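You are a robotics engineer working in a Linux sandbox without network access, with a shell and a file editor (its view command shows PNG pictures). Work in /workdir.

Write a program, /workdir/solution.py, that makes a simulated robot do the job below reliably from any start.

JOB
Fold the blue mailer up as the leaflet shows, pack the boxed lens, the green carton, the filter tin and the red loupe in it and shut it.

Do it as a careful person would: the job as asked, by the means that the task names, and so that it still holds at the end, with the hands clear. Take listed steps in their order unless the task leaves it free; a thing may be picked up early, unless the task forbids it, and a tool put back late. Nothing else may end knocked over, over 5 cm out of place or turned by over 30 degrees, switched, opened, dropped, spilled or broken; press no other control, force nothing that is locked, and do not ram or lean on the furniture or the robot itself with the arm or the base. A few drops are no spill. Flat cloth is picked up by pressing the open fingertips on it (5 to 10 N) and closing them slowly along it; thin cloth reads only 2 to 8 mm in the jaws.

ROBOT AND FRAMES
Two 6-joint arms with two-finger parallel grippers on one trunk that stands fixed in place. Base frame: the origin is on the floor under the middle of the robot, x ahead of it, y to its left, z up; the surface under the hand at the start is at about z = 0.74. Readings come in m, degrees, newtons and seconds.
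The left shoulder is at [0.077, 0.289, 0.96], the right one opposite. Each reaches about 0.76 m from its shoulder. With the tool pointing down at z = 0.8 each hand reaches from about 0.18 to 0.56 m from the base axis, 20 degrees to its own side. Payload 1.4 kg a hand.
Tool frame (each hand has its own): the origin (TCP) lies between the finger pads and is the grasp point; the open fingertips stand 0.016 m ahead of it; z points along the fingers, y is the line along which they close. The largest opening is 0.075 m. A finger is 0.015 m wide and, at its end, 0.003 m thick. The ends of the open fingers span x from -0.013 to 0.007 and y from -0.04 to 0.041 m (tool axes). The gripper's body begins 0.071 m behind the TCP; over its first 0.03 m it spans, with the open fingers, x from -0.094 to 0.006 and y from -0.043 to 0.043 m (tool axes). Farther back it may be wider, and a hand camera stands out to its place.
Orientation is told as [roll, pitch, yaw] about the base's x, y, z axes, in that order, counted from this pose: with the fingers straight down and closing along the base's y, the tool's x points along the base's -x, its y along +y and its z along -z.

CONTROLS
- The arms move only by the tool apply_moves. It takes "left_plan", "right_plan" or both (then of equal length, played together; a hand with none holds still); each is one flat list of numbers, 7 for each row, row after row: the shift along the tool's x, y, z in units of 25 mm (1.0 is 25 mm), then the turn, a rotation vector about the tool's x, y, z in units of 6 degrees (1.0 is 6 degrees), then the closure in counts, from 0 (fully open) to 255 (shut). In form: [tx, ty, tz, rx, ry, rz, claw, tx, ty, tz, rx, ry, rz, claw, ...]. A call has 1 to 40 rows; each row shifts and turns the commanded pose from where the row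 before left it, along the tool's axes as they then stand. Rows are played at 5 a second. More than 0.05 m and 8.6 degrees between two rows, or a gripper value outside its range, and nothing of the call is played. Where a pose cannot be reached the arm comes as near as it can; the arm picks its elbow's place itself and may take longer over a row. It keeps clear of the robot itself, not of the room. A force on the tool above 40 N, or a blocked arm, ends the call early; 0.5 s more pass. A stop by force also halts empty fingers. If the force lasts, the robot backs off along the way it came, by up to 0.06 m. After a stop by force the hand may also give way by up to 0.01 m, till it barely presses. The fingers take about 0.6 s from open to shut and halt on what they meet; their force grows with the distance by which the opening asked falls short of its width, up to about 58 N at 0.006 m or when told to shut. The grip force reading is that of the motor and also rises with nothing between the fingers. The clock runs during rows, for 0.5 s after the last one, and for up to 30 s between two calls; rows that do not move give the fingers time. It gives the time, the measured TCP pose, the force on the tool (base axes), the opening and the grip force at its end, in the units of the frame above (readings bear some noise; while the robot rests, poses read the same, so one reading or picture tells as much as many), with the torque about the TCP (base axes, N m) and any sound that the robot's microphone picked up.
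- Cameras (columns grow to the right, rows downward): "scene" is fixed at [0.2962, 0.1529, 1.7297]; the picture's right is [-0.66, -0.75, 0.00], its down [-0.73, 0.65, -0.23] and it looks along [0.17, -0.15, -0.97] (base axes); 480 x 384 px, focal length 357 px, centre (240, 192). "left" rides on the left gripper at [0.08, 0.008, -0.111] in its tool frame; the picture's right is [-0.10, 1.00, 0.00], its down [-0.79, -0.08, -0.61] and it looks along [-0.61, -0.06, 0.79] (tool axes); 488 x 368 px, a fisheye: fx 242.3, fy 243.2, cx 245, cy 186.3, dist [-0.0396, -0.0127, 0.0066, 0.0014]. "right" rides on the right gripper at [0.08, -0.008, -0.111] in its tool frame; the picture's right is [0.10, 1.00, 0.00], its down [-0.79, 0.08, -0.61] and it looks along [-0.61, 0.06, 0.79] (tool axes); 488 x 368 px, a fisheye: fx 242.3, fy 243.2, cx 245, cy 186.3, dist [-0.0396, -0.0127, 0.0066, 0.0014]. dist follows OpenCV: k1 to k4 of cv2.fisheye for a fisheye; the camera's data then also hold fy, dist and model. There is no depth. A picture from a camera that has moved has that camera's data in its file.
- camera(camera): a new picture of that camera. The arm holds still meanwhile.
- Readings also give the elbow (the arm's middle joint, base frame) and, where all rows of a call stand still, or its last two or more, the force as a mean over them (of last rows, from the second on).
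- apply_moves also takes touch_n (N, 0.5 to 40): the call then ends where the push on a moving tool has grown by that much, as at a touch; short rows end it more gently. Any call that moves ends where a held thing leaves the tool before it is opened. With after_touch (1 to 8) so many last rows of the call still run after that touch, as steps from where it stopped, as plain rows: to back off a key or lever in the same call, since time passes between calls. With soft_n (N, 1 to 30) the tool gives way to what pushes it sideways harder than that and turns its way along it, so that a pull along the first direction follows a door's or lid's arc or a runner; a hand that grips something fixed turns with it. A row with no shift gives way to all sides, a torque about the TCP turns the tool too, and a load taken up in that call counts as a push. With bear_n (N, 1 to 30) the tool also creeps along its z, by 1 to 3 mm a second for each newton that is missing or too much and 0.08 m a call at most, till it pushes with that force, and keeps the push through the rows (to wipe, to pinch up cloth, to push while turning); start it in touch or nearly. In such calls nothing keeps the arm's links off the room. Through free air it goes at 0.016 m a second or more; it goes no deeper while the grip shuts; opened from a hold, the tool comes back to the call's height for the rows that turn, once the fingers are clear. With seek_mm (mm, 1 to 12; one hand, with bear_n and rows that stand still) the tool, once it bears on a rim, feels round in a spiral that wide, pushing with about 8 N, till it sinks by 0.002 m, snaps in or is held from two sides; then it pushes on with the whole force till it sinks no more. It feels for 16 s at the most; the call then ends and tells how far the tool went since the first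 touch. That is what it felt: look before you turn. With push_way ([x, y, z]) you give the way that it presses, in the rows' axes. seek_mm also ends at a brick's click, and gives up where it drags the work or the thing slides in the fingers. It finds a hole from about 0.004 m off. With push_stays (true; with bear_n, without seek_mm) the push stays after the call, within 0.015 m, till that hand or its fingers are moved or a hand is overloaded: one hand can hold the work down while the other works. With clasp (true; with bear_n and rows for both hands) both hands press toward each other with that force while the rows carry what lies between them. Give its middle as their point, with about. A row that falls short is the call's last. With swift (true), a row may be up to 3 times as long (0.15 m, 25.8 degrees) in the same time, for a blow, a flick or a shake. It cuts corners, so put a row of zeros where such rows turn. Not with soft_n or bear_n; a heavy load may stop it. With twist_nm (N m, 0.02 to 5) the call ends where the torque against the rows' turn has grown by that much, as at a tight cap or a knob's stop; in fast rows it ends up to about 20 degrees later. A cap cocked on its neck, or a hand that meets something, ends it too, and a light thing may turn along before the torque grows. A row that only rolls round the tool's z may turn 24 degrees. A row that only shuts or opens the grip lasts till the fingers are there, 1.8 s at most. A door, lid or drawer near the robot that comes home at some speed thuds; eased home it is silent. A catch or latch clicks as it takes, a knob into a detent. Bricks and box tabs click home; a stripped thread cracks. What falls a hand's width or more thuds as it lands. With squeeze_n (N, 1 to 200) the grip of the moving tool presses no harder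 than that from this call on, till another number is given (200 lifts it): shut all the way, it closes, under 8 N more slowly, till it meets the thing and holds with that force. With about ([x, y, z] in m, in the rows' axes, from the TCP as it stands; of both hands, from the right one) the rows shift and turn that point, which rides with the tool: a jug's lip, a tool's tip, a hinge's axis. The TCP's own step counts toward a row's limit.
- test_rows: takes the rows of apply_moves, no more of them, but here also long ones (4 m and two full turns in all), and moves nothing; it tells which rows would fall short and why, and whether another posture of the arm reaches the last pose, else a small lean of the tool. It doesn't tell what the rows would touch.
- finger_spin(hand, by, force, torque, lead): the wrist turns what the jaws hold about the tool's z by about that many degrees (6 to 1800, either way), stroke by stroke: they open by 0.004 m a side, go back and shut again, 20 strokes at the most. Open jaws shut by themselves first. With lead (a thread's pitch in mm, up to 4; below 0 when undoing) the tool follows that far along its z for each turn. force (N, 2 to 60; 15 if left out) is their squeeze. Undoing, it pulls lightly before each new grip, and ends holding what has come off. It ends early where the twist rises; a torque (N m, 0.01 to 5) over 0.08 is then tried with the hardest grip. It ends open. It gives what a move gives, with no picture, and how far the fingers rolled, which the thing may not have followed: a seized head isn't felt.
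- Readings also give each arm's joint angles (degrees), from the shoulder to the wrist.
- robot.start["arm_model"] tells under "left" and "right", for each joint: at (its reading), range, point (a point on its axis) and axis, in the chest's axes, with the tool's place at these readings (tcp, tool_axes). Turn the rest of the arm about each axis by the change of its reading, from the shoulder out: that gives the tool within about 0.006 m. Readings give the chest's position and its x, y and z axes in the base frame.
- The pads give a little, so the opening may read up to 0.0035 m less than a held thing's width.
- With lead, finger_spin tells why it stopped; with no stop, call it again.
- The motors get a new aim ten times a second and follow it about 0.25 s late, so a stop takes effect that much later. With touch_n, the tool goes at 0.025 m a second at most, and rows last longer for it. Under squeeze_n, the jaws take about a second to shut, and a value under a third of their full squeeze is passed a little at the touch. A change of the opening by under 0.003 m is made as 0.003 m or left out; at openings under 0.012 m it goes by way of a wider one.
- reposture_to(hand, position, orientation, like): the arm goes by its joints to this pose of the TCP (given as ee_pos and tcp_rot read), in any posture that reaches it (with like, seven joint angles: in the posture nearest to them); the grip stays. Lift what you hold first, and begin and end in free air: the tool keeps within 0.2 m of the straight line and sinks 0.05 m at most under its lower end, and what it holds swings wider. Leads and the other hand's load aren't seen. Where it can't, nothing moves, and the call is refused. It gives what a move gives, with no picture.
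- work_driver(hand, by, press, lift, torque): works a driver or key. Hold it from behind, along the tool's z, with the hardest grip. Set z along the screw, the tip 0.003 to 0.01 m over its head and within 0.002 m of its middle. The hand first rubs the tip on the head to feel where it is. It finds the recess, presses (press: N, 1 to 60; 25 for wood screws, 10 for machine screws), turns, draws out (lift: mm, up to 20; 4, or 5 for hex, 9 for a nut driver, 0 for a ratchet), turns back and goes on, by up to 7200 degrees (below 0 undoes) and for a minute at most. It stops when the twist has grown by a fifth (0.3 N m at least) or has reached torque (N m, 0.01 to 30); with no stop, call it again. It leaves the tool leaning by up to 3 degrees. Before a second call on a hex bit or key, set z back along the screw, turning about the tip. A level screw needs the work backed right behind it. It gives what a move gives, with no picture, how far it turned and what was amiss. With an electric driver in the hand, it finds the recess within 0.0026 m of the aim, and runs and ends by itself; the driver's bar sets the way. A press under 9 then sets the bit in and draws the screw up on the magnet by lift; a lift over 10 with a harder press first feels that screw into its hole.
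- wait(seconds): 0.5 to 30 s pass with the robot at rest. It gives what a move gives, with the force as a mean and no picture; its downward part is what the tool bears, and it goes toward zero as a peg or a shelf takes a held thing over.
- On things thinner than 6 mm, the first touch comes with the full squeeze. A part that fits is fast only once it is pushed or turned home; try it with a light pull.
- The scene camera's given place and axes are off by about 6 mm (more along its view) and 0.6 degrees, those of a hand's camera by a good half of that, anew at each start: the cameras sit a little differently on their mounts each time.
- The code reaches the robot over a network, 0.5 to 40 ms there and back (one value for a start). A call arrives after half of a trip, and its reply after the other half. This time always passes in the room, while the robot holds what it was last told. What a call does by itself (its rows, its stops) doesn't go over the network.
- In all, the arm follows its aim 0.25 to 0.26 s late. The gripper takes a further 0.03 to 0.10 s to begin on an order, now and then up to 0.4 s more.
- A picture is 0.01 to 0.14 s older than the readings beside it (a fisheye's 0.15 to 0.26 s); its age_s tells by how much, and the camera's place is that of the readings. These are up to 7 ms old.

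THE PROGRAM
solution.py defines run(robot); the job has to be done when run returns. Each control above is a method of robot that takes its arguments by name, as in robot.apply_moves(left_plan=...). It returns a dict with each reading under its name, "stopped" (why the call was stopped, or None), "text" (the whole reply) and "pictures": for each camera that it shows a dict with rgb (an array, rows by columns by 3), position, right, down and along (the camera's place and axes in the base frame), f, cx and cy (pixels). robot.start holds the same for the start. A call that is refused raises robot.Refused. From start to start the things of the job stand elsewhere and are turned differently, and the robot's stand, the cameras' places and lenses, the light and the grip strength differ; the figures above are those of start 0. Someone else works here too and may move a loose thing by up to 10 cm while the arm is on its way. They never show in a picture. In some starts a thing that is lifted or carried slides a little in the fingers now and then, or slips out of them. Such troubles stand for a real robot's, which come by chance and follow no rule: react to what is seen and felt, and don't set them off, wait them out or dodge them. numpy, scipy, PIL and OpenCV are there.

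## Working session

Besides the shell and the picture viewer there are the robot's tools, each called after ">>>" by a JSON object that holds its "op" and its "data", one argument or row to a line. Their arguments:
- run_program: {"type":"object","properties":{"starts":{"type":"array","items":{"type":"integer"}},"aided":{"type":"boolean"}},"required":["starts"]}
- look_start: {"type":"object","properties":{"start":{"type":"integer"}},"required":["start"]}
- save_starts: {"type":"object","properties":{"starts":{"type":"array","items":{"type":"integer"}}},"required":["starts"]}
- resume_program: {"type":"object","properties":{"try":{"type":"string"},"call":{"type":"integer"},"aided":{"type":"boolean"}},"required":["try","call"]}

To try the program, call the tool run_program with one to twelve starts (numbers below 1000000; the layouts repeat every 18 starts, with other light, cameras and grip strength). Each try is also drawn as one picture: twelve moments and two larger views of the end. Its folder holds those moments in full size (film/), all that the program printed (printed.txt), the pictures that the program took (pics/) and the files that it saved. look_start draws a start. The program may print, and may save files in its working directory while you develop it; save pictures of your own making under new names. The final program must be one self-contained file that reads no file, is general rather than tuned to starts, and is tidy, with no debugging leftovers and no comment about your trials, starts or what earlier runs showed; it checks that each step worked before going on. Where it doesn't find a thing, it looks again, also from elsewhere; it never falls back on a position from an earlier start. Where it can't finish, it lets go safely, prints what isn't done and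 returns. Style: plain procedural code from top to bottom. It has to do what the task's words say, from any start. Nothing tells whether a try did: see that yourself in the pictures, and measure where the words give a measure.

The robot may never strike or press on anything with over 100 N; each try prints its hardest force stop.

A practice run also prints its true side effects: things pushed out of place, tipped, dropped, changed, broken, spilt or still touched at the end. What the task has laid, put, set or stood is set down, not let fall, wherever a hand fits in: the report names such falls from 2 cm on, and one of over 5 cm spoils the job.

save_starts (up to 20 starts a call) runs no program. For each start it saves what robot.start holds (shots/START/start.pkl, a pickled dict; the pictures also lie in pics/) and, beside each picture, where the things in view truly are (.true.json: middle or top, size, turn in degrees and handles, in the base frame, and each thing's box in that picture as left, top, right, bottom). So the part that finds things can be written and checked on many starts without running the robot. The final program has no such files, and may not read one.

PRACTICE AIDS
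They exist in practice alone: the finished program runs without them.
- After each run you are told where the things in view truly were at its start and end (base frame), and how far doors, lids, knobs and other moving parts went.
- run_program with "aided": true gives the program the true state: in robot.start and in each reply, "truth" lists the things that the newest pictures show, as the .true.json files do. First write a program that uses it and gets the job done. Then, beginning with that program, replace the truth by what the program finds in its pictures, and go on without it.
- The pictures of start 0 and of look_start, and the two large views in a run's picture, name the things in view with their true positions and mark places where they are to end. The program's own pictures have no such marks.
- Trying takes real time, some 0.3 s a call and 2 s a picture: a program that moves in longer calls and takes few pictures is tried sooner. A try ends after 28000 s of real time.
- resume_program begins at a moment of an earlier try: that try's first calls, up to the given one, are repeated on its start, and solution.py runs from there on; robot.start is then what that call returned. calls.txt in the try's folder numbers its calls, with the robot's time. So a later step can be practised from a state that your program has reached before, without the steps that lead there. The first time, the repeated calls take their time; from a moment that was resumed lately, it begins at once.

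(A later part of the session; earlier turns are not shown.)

```bash
cd /workdir && cat src/c_move.py; cat dev/h.py
```

```text
# ---------------------------------------------------------------- moving

FRICTION_BAND = np.array([0.25, 0.7, 0.5, 0.45, 0.45, 0.35])    # degrees that a joint trails its command
PLAY = np.array([0, 0, 0, 0.6, 0.6, 0.6])                        # degrees per N m that the readings miss
GIVE = np.degrees(1 / np.array([75, 75, 75, 11, 11, 10])) + PLAY  # degrees per N m in all
MOST_LEAD = 0.108                                                # a command farther ahead counts as blocked
TIP = np.array([0.004, 0, 0.0135])                               # the shut fingertips in the tool frame
PALM = np.array([0.006, 0, -0.071])                               # the palm's edge on the camera's side
SWEEP = np.array([7, 7, 6, 4, 3, 2])                             # mm that the hand moves for a degree of each joint
OPEN = 75


def read_pose(hand):
    turn = Rotation.from_euler("xyz", world.reply[hand.name + "_tcp_rot"], degrees=True)
    return np.array(world.reply[hand.name + "_ee_pos"]), turn.as_matrix() @ DOWN


def read_joints(hand):
    return solve(hand.arm, *read_pose(hand), np.array(world.reply[hand.name + "_joint angles"])[JOINTS])[0]


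def read_gap(hand):
    return world.reply[hand.name + "_gripper_width"] * 1000


def wrench(force, lever):
    return np.r_[force, np.cross(lever, force)]


def measured_pose(hand):
    q = read_joints(hand)
    _, R, J, _ = chain(hand.arm, q)
    return true_pose(hand, q + PLAY * (J.T @ wrench(world.reply[hand.name + "_force"], R @ TIP)))


def take_over(hand):
    """Go on from where the readings say that the hand is."""
    hand.sent, hand.q = read_pose(hand), read_joints(hand)
    hand.aim, hand.force, hand.trail = true_pose(hand, hand.q), np.zeros(6), np.zeros(6)


def command(hand):
    """Tell the robot the pose that was last sent outright. Rows are only steps, and one that falls short shifts all after it."""
    p, R = hand.sent
    turn, joints = Rotation.from_matrix(R @ DOWN).as_euler("xyz", degrees=True), world.reply[hand.name + "_joint angles"]
    with suppress(world.robot.Refused):
        world.reply = world.robot.reposture_to(hand=hand.name, position=p.tolist(), orientation=turn.tolist(), like=list(map(float, joints)))


def make_hand(name, side):
    arm = read_arm(world.robot.start, name)
    hand = SimpleNamespace(name=name, side=side, arm=arm, true=bent_arm(arm, np.zeros(60)), load=None, holds=None,
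                           friction=FRICTION_BAND, level=TABLE + 0.0025)
    hand.gap = read_gap(hand) / 1000
    take_over(hand)
    return hand


def other(hand):
    return world.hands[-hand.side]


def lead(hand, q, force):
    """How far the joint commands have to lie ahead for the hand to press with this force and torque."""
    J = chain(hand.arm, q)[2]
    ahead = GIVE * (J.T @ force)
    return ahead * MOST_LEAD / max(np.linalg.norm(J[:3] @ np.radians(ahead)), MOST_LEAD)


def send(hand, path, **options):
    """Play a path of true TCP poses, each with an opening and the force that the tips are to press with."""
    rows, sources = [], []
    for index, (p, R, gap, force) in enumerate(path):
        q, miss = true_solve(hand, p, R, hand.q)
        if miss > 0.004:
            break
        hand.trail = np.clip(hand.trail + (q - hand.q) / 0.15, -1, 1)
        hand.q, hand.aim, hand.gap, hand.force = q, (p, R), gap, force
        q = q + lead(hand, q, force) + hand.friction * hand.trail
        first, last = hand.sent, chain(hand.arm, np.clip(q, *(hand.arm.range + [0.5, -0.5]).T))[:2]
        count = steps(first, last, 0.045, 8)
        for k in range(1, count + 1):
            (p0, R0), hand.sent = hand.sent, between(first, last, k / count)
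            rows.append([*(R0.T @ (hand.sent[0] - p0) / 0.025), *(np.degrees(rotvec(R0.T @ hand.sent[1])) / 6),
                         np.clip(255 * (1 - gap * 1000 / OPEN), 0, 255)])
            sources.append(index)
    for k in range(0, len(rows), 40):
        plan = [float(value) for row in rows[k:k + 40] for value in row]
        world.reply = world.robot.apply_moves(**{hand.name + "_plan": plan}, **options)
        world.clicks += "click" in world.reply["text"]
        why = world.reply["stopped"]
        if why:                            # a stop makes both arms slack
            partner = other(hand)
            pressing = (*partner.aim, partner.gap, partner.force)
            take_over(hand)
            take_over(partner)
            row = re.search(r"row (\d+).*held thing left", why)
            if row and not hand.load:      # card that gives way between the fingers reads as a thing that left them
                if pressing[3].any():
                    glide(partner, pressing)
                return send(hand, path[sources[min(k + int(row[1]) - 1, len(rows) - 1)]:], **options)
            raise Trouble(f"the {hand.name} arm was stopped: {why}")
        if "out of reach" in world.reply["text"]:
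            take_over(hand)
            command(hand)
            raise Trouble(f"the {hand.name} arm fell short of a pose")
    if miss > 0.004:
        raise Trouble(f"a pose is out of the {hand.name} arm's reach")


def glide(hand, *marks, step=6, **options):
    """Move in straight lines through the marks, by this many mm a row."""
    path, last = [], (*hand.aim, hand.gap, hand.force)
    for mark in marks:
        count = max(steps(last, mark, step / 1000, 5), int(np.linalg.norm(mark[3] - last[3]) / 3) + 1)
        for share in np.arange(1, count + 1) / count:
            path.append((*between(last, mark, share), *(a + (b - a) * share for a, b in zip(last[2:], mark[2:]))))
        last = mark
    send(hand, path, **options)


def follow(hand, *marks, most=8):
    """Lead the fingertips through the marks. Where they lag, push harder, by up to this many N."""
    extra = np.zeros(3)
    for p, R, gap, force in marks:
        for _ in range(3):
            glide(hand, (p, R, gap, force + wrench(extra, R @ TIP)))
            place, axes = measured_pose(hand)
            lag, J = p + R @ TIP - place - axes @ TIP, chain(hand.arm, hand.q)[2][:3]
            extra = extra + 0.8 * np.linalg.solve(J * np.radians(GIVE) @ J.T, lag)
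            extra *= most / max(np.linalg.norm(extra), most)
            if np.linalg.norm(lag) < 0.004:
                break
        D.fine and note(hand, f'  lag {np.linalg.norm(lag) * 1e3:.0f} x{np.round(box_frame(hand)[1].T @ extra)}', -1)


def obstacles(hand, but=None):
    """What the hand has to keep clear of: the other arm, and points on the card and the things."""
    partner = other(hand)
    points = [item_points(name) for name in world.items if name not in (but, hand.load)]
    points.append(card_points(world.box) if world.box else np.zeros((1, 3)))
    return arm_balls(partner, partner.q, partner.gap), cKDTree(np.vstack(points))


def clearance(hand, q, gap, around, floor=TABLE + 0.03):
    """The least distance of the arm from the other arm, the trunk, the table, the leaflet, the card and the things."""
    balls = arm_balls(hand, q, gap)
    return min(ball_gap(balls, around[0]) - 0.01, trunk_gap(balls), (balls[:, 2] - balls[:, 3]).min() - floor,
               (np.maximum(world.far + 0.03 + 0.25 * (balls[:, 2] - TABLE) - balls[:, 0], np.abs(balls[:, 1]) - 0.35) - balls[:, 3]).min(),
               (around[1].query(balls[:, :3])[0] - balls[:, 3]).min())


def ease(hand, marks, around=None):
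    """How well the arm can take these poses: its least room (mm) or twice its least joint margin (degrees)."""
    q, rooms = None, []
    for p, R, gap, force in marks:
        q, miss = true_solve(hand, p, R, q)
        if miss > 0.001:
            return -100
        rooms += [2 * joint_margin(hand.arm, q), 1000 * trunk_gap(arm_balls(hand, q + lead(hand, q, force), gap))]
        rooms += [1000 * clearance(hand, q, gap, around, 0)] if around else []
    return min(rooms)


def joint_line(a, b):
    return np.linspace(a, b, int(np.abs((b - a) / [3, 3, 3, 5, 5, 7]).max()) + 2)[1:]


def find_way(hand, goal, gap, margin):
    """The shortest clear way to these joint angles that leads over some postures scattered round the direct one."""
    around, chance, count = obstacles(hand), np.random.default_rng(0), 400
    ends = [(q, clearance(hand, q, gap, around) - 0.003) for q in (hand.q, goal)]

    def clear(q):
        wanted = min(margin, *(room + np.abs(q - end).max() * margin / 38 for end, room in ends))
        return clearance(hand, q, gap, around) > wanted

    if all(map(clear, joint_line(hand.q, goal))):
        return joint_line(hand.q, goal)
    scatter = chance.normal(size=(count, 6)) * np.linspace(10, 130, count)[:, None] / SWEEP
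    nodes = np.clip(hand.q + chance.random((count, 1)) * (goal - hand.q) + scatter, *(hand.arm.range + [5, -5]).T)
    raised = [solve(hand.arm, p + height * Z, R, q)[0] for q, (p, R, _, _) in ((q, chain(hand.arm, q)) for q, _ in ends)
              for height in (0.04, 0.08, 0.13, 0.18, 0.24)]
    nodes = np.array([hand.q, *filter(clear, [*raised, *nodes]), goal])
    costs = cdist(nodes * SWEEP, nodes * SWEEP) + 20
    costs[-1, -1] = 0
    queue, ways = [(0, 0, 0, None)], {}
    for _ in range(4000):
        if not queue:
            break
        _, cost, node, before = heapq.heappop(queue)
        leg = [] if before is None or node in ways else list(joint_line(nodes[before], nodes[node]))
        if node not in ways and all(map(clear, leg[::3] + leg[1::3] + leg[2::3])):
            ways[node] = ways.get(before, []) + leg
            if node == len(nodes) - 1:
                return ways[node]
            for after in set(range(len(nodes))) - set(ways):
                heapq.heappush(queue, (cost + costs[node, after] + 1.5 * costs[after, -1], cost + costs[node, after], after, node))
    if margin > 0.01:
        return find_way(hand, goal, gap, 0.008)
    raise Trouble(f"no clear way for the {hand.name} arm")


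def travel(hand, mark):
    """Move to the mark by the joints, by a detour if the direct way is not clear."""
    goal, miss = true_solve(hand, *mark[:2])
    if miss > 0.002:
        raise Trouble(f"a pose is out of the {hand.name} arm's reach")
    way = find_way(hand, goal, OPEN / 1000 if hand.load else max(hand.gap, mark[2]), 0.025)
    send(hand, [(*true_pose(hand, q), *mark[2:]) for q in way[:-1]] + [mark, mark])
    if np.linalg.norm(read_pose(hand)[0] - chain(hand.arm, hand.q)[0]) > 0.005:
        before = np.linalg.norm(read_pose(hand)[0] - chain(hand.arm, hand.q)[0])
        command(hand)
        log('TIP resync', hand.name, round(before * 1e3), round(np.linalg.norm(read_pose(hand)[0] - chain(hand.arm, hand.q)[0]) * 1e3))


def tool_axes(yaw, pitch, roll):
    return rot(Z, yaw) @ rot(Y, roll) @ rot(X, pitch) @ np.array([[0, -1, 0], [-1, 0, 0], [0, 0, -1]])


def own_frame(hand, x=0.0, y=0.0, heading=0.0):
    """A hand's frame on the table: u to its own side, v away from the robot, z up."""
    return np.array([x, y, hand.level]), rot(Z, heading) @ np.c_[hand.side * Y, X, Z]


def box_frame(hand):
    """The hand's frame in the middle of the mailer's base, along its edges."""
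    return own_frame(hand, world.box["x"], world.box["y"], wrap(world.box["yaw"], 90))


def mark(hand, place, tool, gap=0, finger=0, force=(0, 0, 0), frame=None, at=TIP):
    """Fingertip place (mm), tool angles (yaw, pitch, roll), opening (mm) and force (N) in the hand's frame.

    At no yaw the fingers' fins point along v and they close along u. Pitch leans the hand toward the robot,
    roll to its own side. The place is that of the outer fingertip (finger 1), the inner one (-1) or their middle.
    """
    origin, axes = frame or box_frame(hand)
    R = tool_axes(*tool)
    p = np.array(place) / 1000 - R @ (TIP - Y * finger * gap / 2000)
    R = axes @ R @ np.diag([1, -hand.side, 1])
    return origin + axes @ p, R, gap / 1000, wrench(axes @ force, R @ at)


def fingertip(hand, finger=0, frame=None):
    """Where the fingertip is, in mm in the hand's frame."""
    origin, axes = frame or box_frame(hand)
    p, R = measured_pose(hand)
    return axes.T @ (p + R @ (TIP + Y * hand.side * finger * read_gap(hand) / 2000) - origin) * 1000


def shifted(hand, shift=(0, 0, 0), gap=None):
    """The hand's present aim, shifted by these mm in its frame and with no force."""
    gap = hand.gap if gap is None else gap / 1000
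    return hand.aim[0] + box_frame(hand)[1] @ shift / 1000, hand.aim[1], gap, np.zeros(6)


def rest(hand):
    travel(hand, (*hand.rest, hand.gap, np.zeros(6)))


def withdraw():
    """After a trouble: let go of the card, draw both hands back along their fingers and bring them to rest."""
    hands = sorted(world.hands.values(), key=lambda hand: -np.linalg.norm(hand.aim[0] - hand.rest[0]))
    for hand in hands:
        hand.holds = None
        with suppress(Trouble):
            gap = hand.gap * 1000 if hand.load else max(read_gap(hand), 20)
            glide(hand, *[shifted(hand, gap=gap)] * 3)
            if hand.aim[0][2] < hand.rest[0][2] - 0.02:
                glide(hand, (hand.aim[0] - 0.03 * hand.aim[1][:, 2] + 0.04 * Z, *shifted(hand)[1:]), step=10)
    for hand in hands * 2:
        with suppress(Trouble):
            rest(hand)
# dev harness: exec()s the parts of src/ into this namespace
import glob,pickle,json,sys,os,copy
sys.path.insert(0,'/workdir/dev')
for _f in sorted(glob.glob('/workdir/src/[a-y]_*.py')): exec(compile(open(_f).read(),_f,'exec'))
import model as _m
np.set_printoptions(suppress=True,linewidth=200,precision=3)
D=SimpleNamespace(fine=False,dry=False,n=0,truth={},pics=[],sounds=[],warn={},tag='')
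def log(*a):
    if D.dry: return
    with open('log.txt','a') as f: print(*a,file=f)
class Spy:
    def __init__(s,r):
        s.r=r;s.start=r.start;s.Refused=getattr(r,'Refused',KeyError);s.eat(r.start)
    def eat(s,r):
        for t in r.get('truth',[]): D.truth[t['name'].replace('blue mailer ','')]=t
        for k in ('sound','sounds','heard'):
            if r.get(k): D.sounds.append(str(r[k]))
        D.sounds+=[l for l in r.get('text','').split('\n') if 'click' in l or 'thud' in l]
        odd=[l for l in r.get('text','').split('\n') if re.search('reach|short|near|stopp|limit|block|slower',l)]
        if odd: log('TIP ODD',D.n,' '.join(odd)[:260])
    def __getattr__(s,n):
        def f(**k):
            r=getattr(s.r,n)(**k);D.n+=1;s.eat(r)
            if n=='camera' and not D.dry: D.pics.append(dict(n=D.n,tag=D.tag,cam=k['camera'],pic=r['pictures'][k['camera']],truth=r.get('truth'),reply={a:b for a,b in world.reply.items() if a not in('pictures','truth','text')},box=dict(world.box)))
            return r
        return f
def true_angles(): return {n:D.truth[w]['now'] for n,w in _m.TRUE.items() if w in D.truth}
def true_box():
    if D.dry: return
    m=D.truth['blue mailer'];world.box.update(x=m['centre'][0],y=m['centre'][1],yaw=m['yaw'],**true_angles());true_items()
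def state():
    m=D.truth['blue mailer'];a=true_angles();old=getattr(D,'shown',{});a.update(X=m['centre'][0]*1000,Y=m['centre'][1]*1000,yaw=m['yaw'],tilt=m['tilt'])
    ch={k:v for k,v in a.items() if abs(v-old.get(k,0))>=1.5};D.shown={**old,**ch}
    return ' '.join(f'{k}={v:.0f}' for k,v in ch.items())
def note(hand,t='',finger=0):
    if D.dry: return
    F=box_frame(hand)[1].T@world.reply[hand.name+'_force']
    log('TIP',D.n,hand.name[0],t,np.round(fingertip(hand,finger)).astype(int),'F',np.round(F).astype(int),'g%.0f'%read_gap(hand),'o%.0f'%np.linalg.norm(world.reply[other(hand).name+'_force']),state(),*set(D.sounds));D.sounds=[]
def snap(*cams):
    for c in cams or ('scene',): world.robot.camera(camera=c)
def keep(name):
    if D.dry: return
    log('TIP == keep',name,'call',D.n,state())
    pickle.dump(dict(w={k:v for k,v in vars(world).items() if k not in('robot','reply')},n=D.n,truth=D.truth),open(f'keep_{name}.pkl','wb'))
def old_cal(hand,B):
    hand.true=SimpleNamespace(at=B['at']-B['off'],range=B['rng'],points=B['pt'],axes=B['ax'],tcp=B['tcp'],R=B['R'],sag=B['sag'],mount_turn=B['mR'],mount_shift=B['mt']);hand.level=TABLE;take_over(hand)
def begin(robot,cal=None,keepfile=None):
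    world.robot=Spy(robot);world.reply=robot.start;world.box={};world.far=0.6;world.items={};world.scene_error=np.zeros(6);world.clicks=0
    if keepfile:
        k=pickle.load(open(glob.glob(f'/workdir/runs/{keepfile[0]}*/keep_{keepfile[1]}.pkl')[0],'rb'));vars(world).update(k['w']);D.n=k['n'];D.truth={**k['truth'],**D.truth}
        for h in world.hands.values(): vars(h).setdefault('friction',FRICTION_BAND);vars(h).setdefault('level',TABLE+(0.0028 if keepfile[0]=='079' else 0));vars(h).setdefault('load',None);vars(h).setdefault('holds',None);h.force=h.force if len(h.force)==6 else wrench(h.force,h.aim[1]@TIP)
        if D.dry: D.truth=k['truth'];robot.sync()
        else: world.reply=world.robot.wait(seconds=0.5)
    else:
        world.hands={1:make_hand('left',1),-1:make_hand('right',-1)}
        if cal:
            B=pickle.load(open(f'/workdir/dev/{cal}.pkl','rb'))
            for h in world.hands.values(): old_cal(h,B[h.name])
    if (cal or keepfile) and not hasattr(world.hands[1],'rest'): v=look('scene');[choose_rest(h,v) for h in world.hands.values()]
    if cal or keepfile: dry,D.dry=D.dry,False;true_box();D.dry=dry
    return world.hands[1],world.hands[-1]
def finish():
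    if not D.dry: pickle.dump(D.pics,open('pics.pkl','wb'))
    for k,v in D.warn.items(): print('  near',k,v)
def panel_points():
    if not hasattr(D,'pp'):
        D.pp={}
        for n,v in _m.PAN.items():
            P=np.array(v[3],np.float32);g=np.mgrid[P[:,0].min():P[:,0].max()+1:6,P[:,1].min():P[:,1].max()+1:6].reshape(2,-1).T
            e=np.vstack([np.linspace(a,b,int(np.linalg.norm(a-b)/4)+2) for a,b in zip(P,np.roll(P,1,0))])
            g=np.vstack([e]+[p for p in g if cv2.pointPolygonTest(P,tuple(map(float,p)),False)>0]);D.pp[n]=np.c_[g/1000,np.zeros(len(g))]
    F=_m.frames(world.box);R=rot(Z,world.box['yaw']);t=np.array([world.box['x'],world.box['y'],.7415])
    return {n:(P@F[n][0].T+F[n][1])@R.T+t for n,P in D.pp.items()}
_send=send
def send(hand,path,**k):
    if D.dry and world.box:
        from scipy.spatial import cKDTree
        o=other(hand);O=arm_balls(o,o.q,o.gap);q=hand.q;PP=panel_points();names=sum([[n]*len(P) for n,P in PP.items()],[]);T=cKDTree(np.vstack(list(PP.values())))
        for p,R,gap,F in path:
            q,e=true_solve(hand,p,R,q);B=arm_balls(hand,q,gap);C=B[np.r_[2:11,13:len(B)]];d,i=T.query(C[:,:3]);d-=C[:,3]
            at=np.round(box_frame(hand)[1].T@(p+R@TIP-box_frame(hand)[0])*1000).astype(int)
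            for key,v,lim in [('other',ball_gap(B,O)*1e3,20),('trunk',min(trunk_gap(B),trunk_gap(arm_balls(hand,q+lead(hand,q,F),gap)))*1e3,12),('cmdother',ball_gap(arm_balls(hand,q+lead(hand,q,F),gap),arm_balls(o,o.q+lead(o,o.q,o.force),o.gap))*1e3,10),('joint',joint_margin(hand.arm,q),4),('miss',-e*1e3,-1),('table',(C[:,2]-C[:,3]).min()*1e3-740,3),(names[i[d.argmin()]],d.min()*1e3,4)]:
                kk=(D.tag,hand.name[0],key)
                if v<lim and v<D.warn.get(kk,(1e9,))[0]: D.warn[kk]=(round(v),at)
    return _send(hand,path,**k)
class Fake:
    def __init__(s,n):
        s.start=pickle.load(open(f'/workdir/shots/{n}/start.pkl','rb'));s.r=dict(s.start,text='',stopped=None);D.dry=True
        s.start['truth']=json.load(open(f'/workdir/shots/{n}/pics/000_scene.true.json'))['things']
    def sync(s):
        for h in world.hands.values():
            p,R=chain(h.arm,h.q)[:2]
            s.r.update({h.name+'_ee_pos':p,h.name+'_tcp_rot':Rotation.from_matrix(R@DOWN).as_euler('xyz',degrees=True),h.name+'_gripper_width':max(h.gap,0.002),h.name+'_joint angles':np.insert(h.q,2,0)})
        world.reply=s.r
    def apply_moves(s,**k): s.sync();return s.r
    def camera(s,camera): return dict(s.r,pictures=s.start['pictures'])
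    def wait(s,seconds): return s.r
    def reposture_to(s,**k): s.sync();return s.r
def assume(**k):
    if D.dry: world.box.update(k)
def record(f):
    """run f in a dry run; returns the balls of every row"""
    global send
    out=[];s0=send
    def s1(hand,path,**k):
        q=hand.q
        for p,R,gap,F in path: q=true_solve(hand,p,R,q)[0];out.append(arm_balls(hand,q,gap))
        return _send(hand,path,**k)
    send=s1
    try: f()
    finally: send=s0
    return out
def best_hold(hand,path,cands,n=6,gap=0):
    from scipy.spatial import cKDTree
    P=np.vstack(path[::2]);res=[];PP=np.vstack(list(panel_points().values()));T=cKDTree(PP[PP[:,2]>.748])
    for place,tool in cands:
        m=mark(hand,place,tool,gap);q,e=true_solve(hand,*m[:2])
        if e>1e-3: continue
        B=arm_balls(hand,q,gap/1000);g=[ball_gap(B,P)*1e3-10,(T.query(B[:,:3])[0]-B[:,3]).min()*1e3+5,min(trunk_gap(B),trunk_gap(arm_balls(hand,q+lead(hand,q,wrench(-20*Z,m[1]@TIP)),gap/1000)))*1e3+3,joint_margin(hand.arm,q)*2,((B[:,2]-B[:,3])[np.r_[2:11,13:len(B)]].min()-.74)*1e3+20]
        res.append((round(min(g)),place,tool,np.round(g)))
    for r in sorted(res,key=lambda r:-r[0])[:n]: print(*r)
from contextlib import contextmanager
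@contextmanager
def session(robot,cal=None,keepfile=None):
    try: yield begin(robot,cal,keepfile)
    except Exception as e:
        import traceback
        tb=' < '.join(f'{f.name}:{f.lineno}' for f in traceback.extract_tb(e.__traceback__)[:1:-1])
        msg=f'TIP FAIL {type(e).__name__} {e} | {tb} | '+' '.join(l for l in world.reply.get('text','').split('\n') if 'reach' in l or 'short' in l)[:400]
        msg+=' '.join(f" {h.name[0]}:{np.round(fingertip(h))} F{world.reply[h.name+'_force']} q{np.round(h.q)}" for h in world.hands.values()) if world.box else ''
        log(msg,'' if D.dry else state());D.dry and print(msg)
    finally: finish()
def step(tag,f,*a,**k):
    D.tag=tag;f(*a);assume(**k);snap();true_box();keep(tag)

def true_items():
    for n in ITEMS:
        if n in D.truth: world.items[n]=(*D.truth[n]['centre'][:2],D.truth[n]['yaw'])
def item_state():
    o,A=box_frame(world.hands[1])
    log('TIP items',*[f"{n.split()[1]}{np.round(A.T@(np.array(D.truth[n]['centre'])-o)*1000).astype(int)} {wrap(D.truth[n]['yaw']-world.box['yaw'],180):.0f} t{D.truth[n]['tilt']}" for n in ITEMS if n in D.truth])

def overlay(view,box,pose=None,k=2):
    o=cv2.resize(np.uint8(view.rgb),None,fx=k,fy=k,interpolation=cv2.INTER_CUBIC)
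    for rim in card_rims(box,view.t): cv2.polylines(o,[np.int32((project(view,rim,pose)+.5)*k*16-8)],True,(255,255,0),1,cv2.LINE_AA,4)
    return o
def mont(ims,n=4,W=1440,path='/tmp/v.png'):
    w=W//n;h=int(w*ims[0].shape[0]/ims[0].shape[1]);ims=[cv2.resize(i,(w,h),interpolation=cv2.INTER_AREA) for i in ims];ims+=[ims[0]*0]*(-len(ims)%n)
    cv2.imwrite(path,np.vstack([np.hstack(ims[i:i+n]) for i in range(0,len(ims),n)])[...,::-1])
PIV={'front':(0,-59),'back':(0,59),'lid':(0,117.3),'tuck':(0,232),'fear':(90,-88.3),'bear':(90,88.3),'outer':(93,0),'top':(151.5,0),'inner':(158,0),'wing':(82,173)}
def true_state(T,fresh=None):
    """pose and angles in the true base frame"""
    m=T['blue mailer'];ang={n:T[w]['now'] for n,w in _m.TRUE.items() if w in T};P=panel_poses(dict(x=0,y=0,yaw=0,**ang));A=[[0,0]];B=[m['centre'][:2]]
    for n,w in _m.TRUE.items():
        if w in T and (fresh is None or w in fresh) and (n in('front','back','outerL','outerR') or abs(ang.get(PANELS[n].parent,0))+abs(ang.get(PANELS[PANELS[n].parent].parent,0))+abs(ang.get('back',0))*(n in('tuck','wingL','wingR'))<1):
            p=PIV[n.rstrip('LR')];A.append((P[n][0]@[p[0]*(-1 if n[-1]=='L' else 1)/1e3,p[1]/1e3,0]+P[n][1])[:2]);B.append(T[w]['pivot'][:2])
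    A=np.array(A);B=np.array(B);a=A-A.mean(0);b=B-B.mean(0)
    yaw=np.degrees(np.arctan2((a[:,0]*b[:,1]-a[:,1]*b[:,0]).sum(),(a*b).sum())) if len(A)>3 else m['yaw']
    yaw=m['yaw']+np.clip(wrap(yaw-m['yaw']),-.5,.5);c=(B.mean(0)-rot(Z,yaw)[:2,:2]@A.mean(0));c=m['centre'][:2]+np.clip(c-m['centre'][:2],-5e-4,5e-4)
    return dict(x=c[0],y=c[1],yaw=yaw,**ang)
def to_mine(x,y,yaw):
    d,s=getattr(world,'gauge',(0,np.zeros(2)));return (*(rot(Z,d)[:2,:2]@[x,y]+s),yaw+d)
def truth_box():
    b=true_state(D.truth,D.fresh);b['x'],b['y'],b['yaw']=to_mine(b['x'],b['y'],b['yaw']);return b
def set_gauge():
    if D.dry: return
    b=true_state(D.truth,D.fresh);d=wrap(world.box['yaw']-b['yaw']);world.gauge=(d,np.array([world.box['x'],world.box['y']])-rot(Z,d)[:2,:2]@[b['x'],b['y']])
    log('TIP gauge %.1f %.1f yaw %.2f far %.3f'%((world.box['x']-b['x'])*1e3,(world.box['y']-b['y'])*1e3,d,world.far))
def true_box():
    if not D.dry: world.box.update(truth_box());true_items()
def true_items():
    for n in ITEMS:
        if n in D.truth: world.items[n]=to_mine(*D.truth[n]['centre'][:2],D.truth[n]['yaw'])
D.fresh=None
_look=look
def look(name):
    v=_look(name)
    if not D.dry:
        if D.pics[-1]['truth']: D.fresh={t['name'].replace('blue mailer ','') for t in D.pics[-1]['truth']}
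        D.pics[-1].update(view={k:x for k,x in vars(v).items() if k not in('rgb','blue','free')},free=np.packbits(v.free>0),gauge=getattr(world,'gauge',None),all=dict(D.truth),items=dict(world.items))
    return v
def snap(*cams):
    for c in cams or ('scene',): look(c)
```

```bash
cd /workdir && cat src/d_see.py src/d_spot.py
```

```text
# ---------------------------------------------------------------- seeing

def look(name):
    """A new picture, with its camera's true place."""
    picture = world.robot.camera(camera=name)["pictures"][name]
    R = Rotation.from_matrix(np.c_[picture["right"], picture["down"], picture["along"]]).as_matrix()
    view = SimpleNamespace(
        R=R, t=np.array(picture["position"]), dist=picture.get("dist") if name != "scene" else None,
        focal=np.array([picture["f"], picture.get("fy", picture["f"])]), centre=np.array([picture["cx"], picture["cy"]]),
        rgb=cv2.GaussianBlur(np.float32(picture["rgb"]), (0, 0), 0.6))
    hand = next((hand for hand in world.hands.values() if hand.name == name), None)
    if hand:
        p, R = read_pose(hand)
        view.q, view.mount = read_joints(hand), (R.T @ view.R, R.T @ (view.t - p))
        view.R, view.t = hand_camera(hand, view)
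    else:
        view.R, view.t = nudged(view, world.scene_error)
    balls = [blocking_balls(arm, read_joints(arm), read_gap(arm) / 1000) for arm in world.hands.values()]
    view.free = free_pixels(view, np.vstack(balls))
    view.blue = (view.rgb[..., 2] - view.rgb[..., 0]) / (view.rgb.sum(2) + 30)
    return view


def hand_camera(hand, view):
    p, R = true_pose(hand, view.q)
    return R @ hand.true.mount_turn @ view.mount[0], p + R @ (view.mount[1] + hand.true.mount_shift)


def nudged(view, error):
    """The camera's axes and place after a small turn (degrees) and shift (mm)."""
    return from_rotvec(np.radians(error[:3])) @ view.R, view.t + error[3:] / 1000


def blocking_balls(hand, q, gap):
    joints = chain(hand.true, q)[3]
    return np.vstack([arm_balls(hand, q, gap), beads(joints[1], joints[2], 0.055, 6)]) + [0, 0, 0, 0.004]


def free_pixels(view, balls):
    """1 where the picture is not hidden by these balls, else 0."""
    free = np.zeros(view.rgb.shape[:2], np.float32)
    free[4:-4, 4:-4] = 1
    if view.dist is not None:
        free *= np.linalg.norm(np.dstack(np.indices(free.shape))[..., ::-1] - view.centre, axis=2) < 235
    depths = (balls[:, :3] - view.t) @ view.R[:, 2]
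    for ball, depth in zip(balls, depths):
        if depth > 0.06:
            radius = view.focal[0] * ball[3] / (depth if view.dist is None else np.linalg.norm(ball[:3] - view.t))
            cv2.circle(free, np.int32(project(view, ball[:3])), int(radius + 1.5), 0, -1)
    return free


def project(view, points, pose=None):
    R, t = pose or (view.R, view.t)
    local = (points - t) @ R
    if view.dist is None:
        return view.centre + view.focal * local[..., :2] / local[..., 2:]
    aside = np.linalg.norm(local[..., :2], axis=-1, keepdims=True) + 1e-9
    angle = np.minimum(np.arctan2(aside, local[..., 2:]), 1.6)
    return view.centre + view.focal * local[..., :2] / aside * angle * np.polyval([*view.dist[::-1], 1], angle ** 2)


def sample(image, pixels, outside=np.nan):
    """The image's values at these pixels."""
    if image.ndim == 3:
        return np.stack([sample(image[..., k], pixels, outside) for k in range(image.shape[2])], -1)
    return map_coordinates(image, [pixels[..., 1], pixels[..., 0]], order=1, cval=outside)


def descend(errors, x, spread, rounds, scale=np.inf):
    """Least squares with a prior round zero; errors beyond the scale count less. Gives the fit and its covariance."""
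    for _ in range(rounds):
        r = errors(x)
        J = np.column_stack([(errors(x + step) - r) / step.sum() for step in np.diag(spread) / 100])
        weighted = J.T / (1 + (r / scale) ** 2)
        covariance = np.linalg.inv(weighted @ J + np.diag(spread ** -2.0))
        x = x - covariance @ (weighted @ r + x / spread ** 2)
    return x, covariance


def paint(shape, loops):
    """A picture of the filled loops."""
    image = np.zeros(shape[:2], np.uint8)
    for loop in loops:
        cv2.fillPoly(image, [np.int32(loop * 16)], 255, cv2.LINE_AA, 4)
    return np.float32(image) / 255


def card_rims(box, eye):
    """For each panel, points round the face that is turned to the eye."""
    return [PANELS[name].rim @ R.T + t + 0.0015 * R[:, 2] * np.tanh(300 * (eye - t) @ R[:, 2])
            for name, (R, t) in panel_poses(box).items()]


def card_loops(view, box, pose=None):
    """The panels' outlines in the picture."""
    pose = pose or (view.R, view.t)
    return [project(view, rim, pose) for rim in card_rims(box, pose[1])]


def find_edges(view, pixels, normals, reach):
    """How far out along its normal the blue card ends at each pixel; nan where no such edge is seen."""
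    offsets = np.arange(-reach - 2.5, reach + 2.6, 0.5)
    lines = pixels[:, None] + offsets[:, None] * normals[:, None]
    blue, colour = sample(view.blue, lines), sample(view.rgb, lines)
    light = colour.mean(2)
    fall = np.nan_to_num(blue[:, :-10] - blue[:, 10:]) * (light[:, 10:] > np.maximum(0.9 * light[:, :-10], 40))
    first = (fall * np.exp(-(offsets[5:-5] / reach) ** 2 / 3)).argmax(1)
    across = np.take_along_axis(colour, (first[:, None] + np.arange(11))[..., None], 1)
    change = across[:, -1] - across[:, 0]
    outer = np.einsum("nsc,nc->ns", across - across[:, :1], change) / ((change ** 2).sum(1)[:, None] + 1e-6)
    found = offsets[first] + 0.5 * ((1 - np.clip(outer, 0, 1)).sum(1) - 0.5)
    return np.where(fall[np.arange(len(first)), first] > 0.06, found, np.nan)


def fit_outline(view, scene, spread, reaches):
    """Fit the card's outline to the picture. scene(x) gives the mailer and the camera's pose for the unknowns x.

    Gives x, its covariance, and the count and the share of the outline's points that then lie on an edge.
    """
    x = np.zeros(len(spread))
    for reach in reaches:
        loops = card_loops(view, *scene(x))
        pixels, card = np.vstack(loops), paint(view.rgb.shape, loops)
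        normals = np.vstack([np.roll(loop, 1, 0) - np.roll(loop, -1, 0) for loop in loops]) @ [[0, 1], [-1, 0]]
        normals /= np.linalg.norm(normals, axis=1)[:, None] + 1e-9
        sides = [np.max([sample(card, pixels + way * far * normals, 1) for far in (2, 3.5, 5)], 0) > 0.3 for way in (1, -1)]
        normals[sides[0]] *= -1
        outline = np.flatnonzero((sides[0] != sides[1]) & (sample(view.free, pixels, 0) > 0.9))
        found = find_edges(view, pixels[outline], normals[outline], reach)
        used, found = outline[np.isfinite(found)], found[np.isfinite(found)]
        noise = max(reach / 4, 0.6)

        def errors(x):
            return (((np.vstack(card_loops(view, *scene(x))) - pixels)[used] * normals[used]).sum(1) - found) / noise

        x, covariance = descend(errors, x, spread, 3, 1)
    hits = (np.abs(errors(x)) * noise < 1).sum()
    return x, covariance, hits, hits / max(len(outline), 1)


def table_grid(pitch):
    """Points all over the table's top, as rows along x and columns along y."""
    xs, ys = np.meshgrid(np.arange(0.05, 0.9, pitch), np.arange(-0.7, 0.65, pitch), indexing="ij")
    return np.dstack([xs, ys, np.full_like(xs, TABLE)])


def blue_votes(view):
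    """For each pixel 1 if it is as blue as the card, -1 if it is not, and 0 if it is hidden."""
    pixels = project(view, table_grid(0.02)[12:30, 15:55])
    table = np.median(sample(view.blue, pixels[sample(view.free, pixels, 0) > 0.9]))
    return np.clip((view.blue - table) / 0.08 - 1, -1, 1) * view.free


def search_mailer(view, box):
    """The place and turn at which a mailer that is folded like this one best covers the blue in the picture."""
    pitch, half = 0.005, 64
    grid = table_grid(pitch)
    votes, best = np.pad(sample(blue_votes(view), project(view, grid), 0), half), (-np.inf,)
    for yaw in range(-180, 180, 4):
        rims = card_rims(dict(box, x=0.4, y=0, yaw=yaw), view.t)
        shadows = [view.t + (rim - view.t) * (view.t[2] - TABLE) / (view.t[2] - rim[:, 2:]) for rim in rims]
        shape = paint((2 * half + 1,) * 2, [(shadow[:, 1::-1] - [0, 0.4]) / pitch + half for shadow in shadows])
        scores = cv2.matchTemplate(np.float32(votes), shape, cv2.TM_CCORR)
        best = max(best, (scores.max(), *grid.reshape(-1, 3)[scores.argmax(), :2], yaw))
    return dict(box, x=best[1], y=best[2], yaw=best[3])


def scan_mailer(view, box, spreads):
    """Try the unknowns one by one for the values at which the mailer best covers the blue."""
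    votes, box, first = blue_votes(view), dict(box), box

    def score(name, change):
        trial = dict(box, **{name: first.get(name, 0) + change * spreads[name]})
        return (paint(votes.shape, card_loops(view, trial)) * votes).sum() - 6 * change ** 2

    for name in [*spreads] * 2:
        box[name] = first.get(name, 0) + spreads[name] * max(np.linspace(-3, 3, 19), key=lambda change: score(name, change))
    return box


def fit_mailer(view, box, loose, shift=8):
    """The mailer as the picture shows it, and the share of its outline that fits.

    loose gives the spread of the fold angles that may have changed, shift that of the place in mm.
    """
    spreads = dict(x=shift / 1000, y=shift / 1000, yaw=shift / 2, **loose)
    box = scan_mailer(view, box, spreads)

    def scene(x):
        return dict(box, **{name: box[name] + change for name, change in zip(spreads, x)}), (view.R, view.t)

    x, _, hits, share = fit_outline(view, scene, np.array([*spreads.values()], float), (5, 3, 2, 2))
    return scene(x)[0], share if hits > 40 else 0


def find_leaflet(view):
    """How far away the leaflet's foot is, to judge by the nearest of its blue drawings."""
    grid = table_grid(0.005)
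    card = cv2.dilate(paint(view.rgb.shape, card_loops(view, world.box)), np.ones((7, 7)))
    blue = sample(blue_votes(view) - card, project(view, grid), 0) > 0.3
    blue = cv2.erode(np.uint8(blue & (np.abs(grid[..., 1]) < 0.3) & (grid[..., 0] > 0.58)), np.ones((5, 7)))
    return grid[blue > 0, 0].min() - 0.04 if blue.any() else 0.6
# ---------------------------------------------------------------- seeing the things

FINE = 0.0005       # m to a pixel in the drawings of the things


def tints(colours):
    """Colours (multiples of the table's) in a form that is zero for the table and cares little about shade."""
    logs = np.log((np.float32(colours) + 0.15) / 1.15)
    return logs - 0.35 * logs.mean(-1, keepdims=True)


def in_sight(view, points):
    return (sample(view.free, project(view, points), 0) > 0.9) & ((points - view.t) @ view.R[:, 2] > 0.03)


def table_colour(view):
    points = table_grid(0.02)[12:28, 11:58]
    pixels = project(view, points[in_sight(view, points)])
    pixels = pixels[sample(view.blue, pixels) < 0.14]
    return np.median(sample(view.rgb, pixels), 0) if len(pixels) > 10 else np.median(view.rgb, (0, 1))


def draw_item(item, yaw, eye, blur):
    """The thing's tints on the plane of its top, as seen from this eye over its foot, and how much each spot counts."""
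    picture, covers, height = np.ones((201, 201, 3), np.float32), [], item.size[2] / 1000
    for points, colour in item.layers:
        points = points @ rot(Z, yaw).T
        flat = eye + (points - eye) * (eye[2] - height) / (eye[2] - points[:, 2:])
        covers.append(paint(picture.shape, [cv2.convexHull(np.float32(flat[:, 1::-1] / FINE + 100))[:, 0]]))
        picture += covers[-1][..., None] * (np.float32(colour) - picture)
    near = np.minimum(8 * cv2.GaussianBlur(covers[1], (0, 0), 8), 1)
    return tints(cv2.GaussianBlur(picture, (0, 0), blur / FINE)), near * (1 - 0.6 * (covers[0] - covers[1]).clip(0))


def match_item(view, name, middle, reach, coarse, yaws):
    """The best fit of the thing within this reach of the middle: how much of its looks is there, its x, y and yaw."""
    item, best = ITEMS[name], (-np.inf,)
    half, pitch, eye = 100 // coarse, FINE * coarse, view.t - [*middle, TABLE]
    xs, ys = (at + pitch * np.arange(-int(far / pitch) - half, int(far / pitch) + half + 1) for at, far in zip(middle, reach))
    grid = np.dstack([*np.meshgrid(xs, ys, indexing="ij"), np.full((len(xs), len(ys)), TABLE + item.size[2] / 1000)])
    seen = tints(sample(view.rgb, project(view, grid), 0) / table_colour(view)) * in_sight(view, grid)[..., None]
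    for yaw in [0] if item.round else yaws:
        drawn, weight = (a[::coarse, ::coarse] for a in draw_item(item, yaw, eye, np.linalg.norm(eye) / view.focal[0]))
        drawn -= np.average(drawn.mean(2), weights=weight)
        common, power, shade = (cv2.matchTemplate(a, b.copy(), cv2.TM_CCORR) for a, b in (
            (seen, drawn * weight[..., None]), ((seen ** 2).sum(2), weight), (seen.sum(2), weight)))
        fits = (2 * common - power + shade ** 2 / (3 * weight.sum())) / ((drawn ** 2).sum(2) * weight).sum()
        best = max(best, (fits.max(), *grid[half:-half, half:-half].reshape(-1, 3)[fits.argmax(), :2], yaw))
    return best


def spot_item(view, name, middle=None, reach=None):
    """Where the picture shows the thing, by default anywhere on the table: how well, and its x, y and yaw."""
    if middle is None:
        return max(spot_item(view, name, (world.far - 0.235, y), (0.255, 0.135)) for y in (-0.41, -0.14, 0.13, 0.4))
    fit = match_item(view, name, middle, reach, 4, range(0, 360, 10))
    for far, coarse, turns in ((0.01, 2, range(-12, 13, 4)), (0.003, 1, range(-3, 4))):
        fit = match_item(view, name, fit[1:3], (far, far), coarse, [fit[3] + turn for turn in turns])
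    return fit[0], fit[1:]
```

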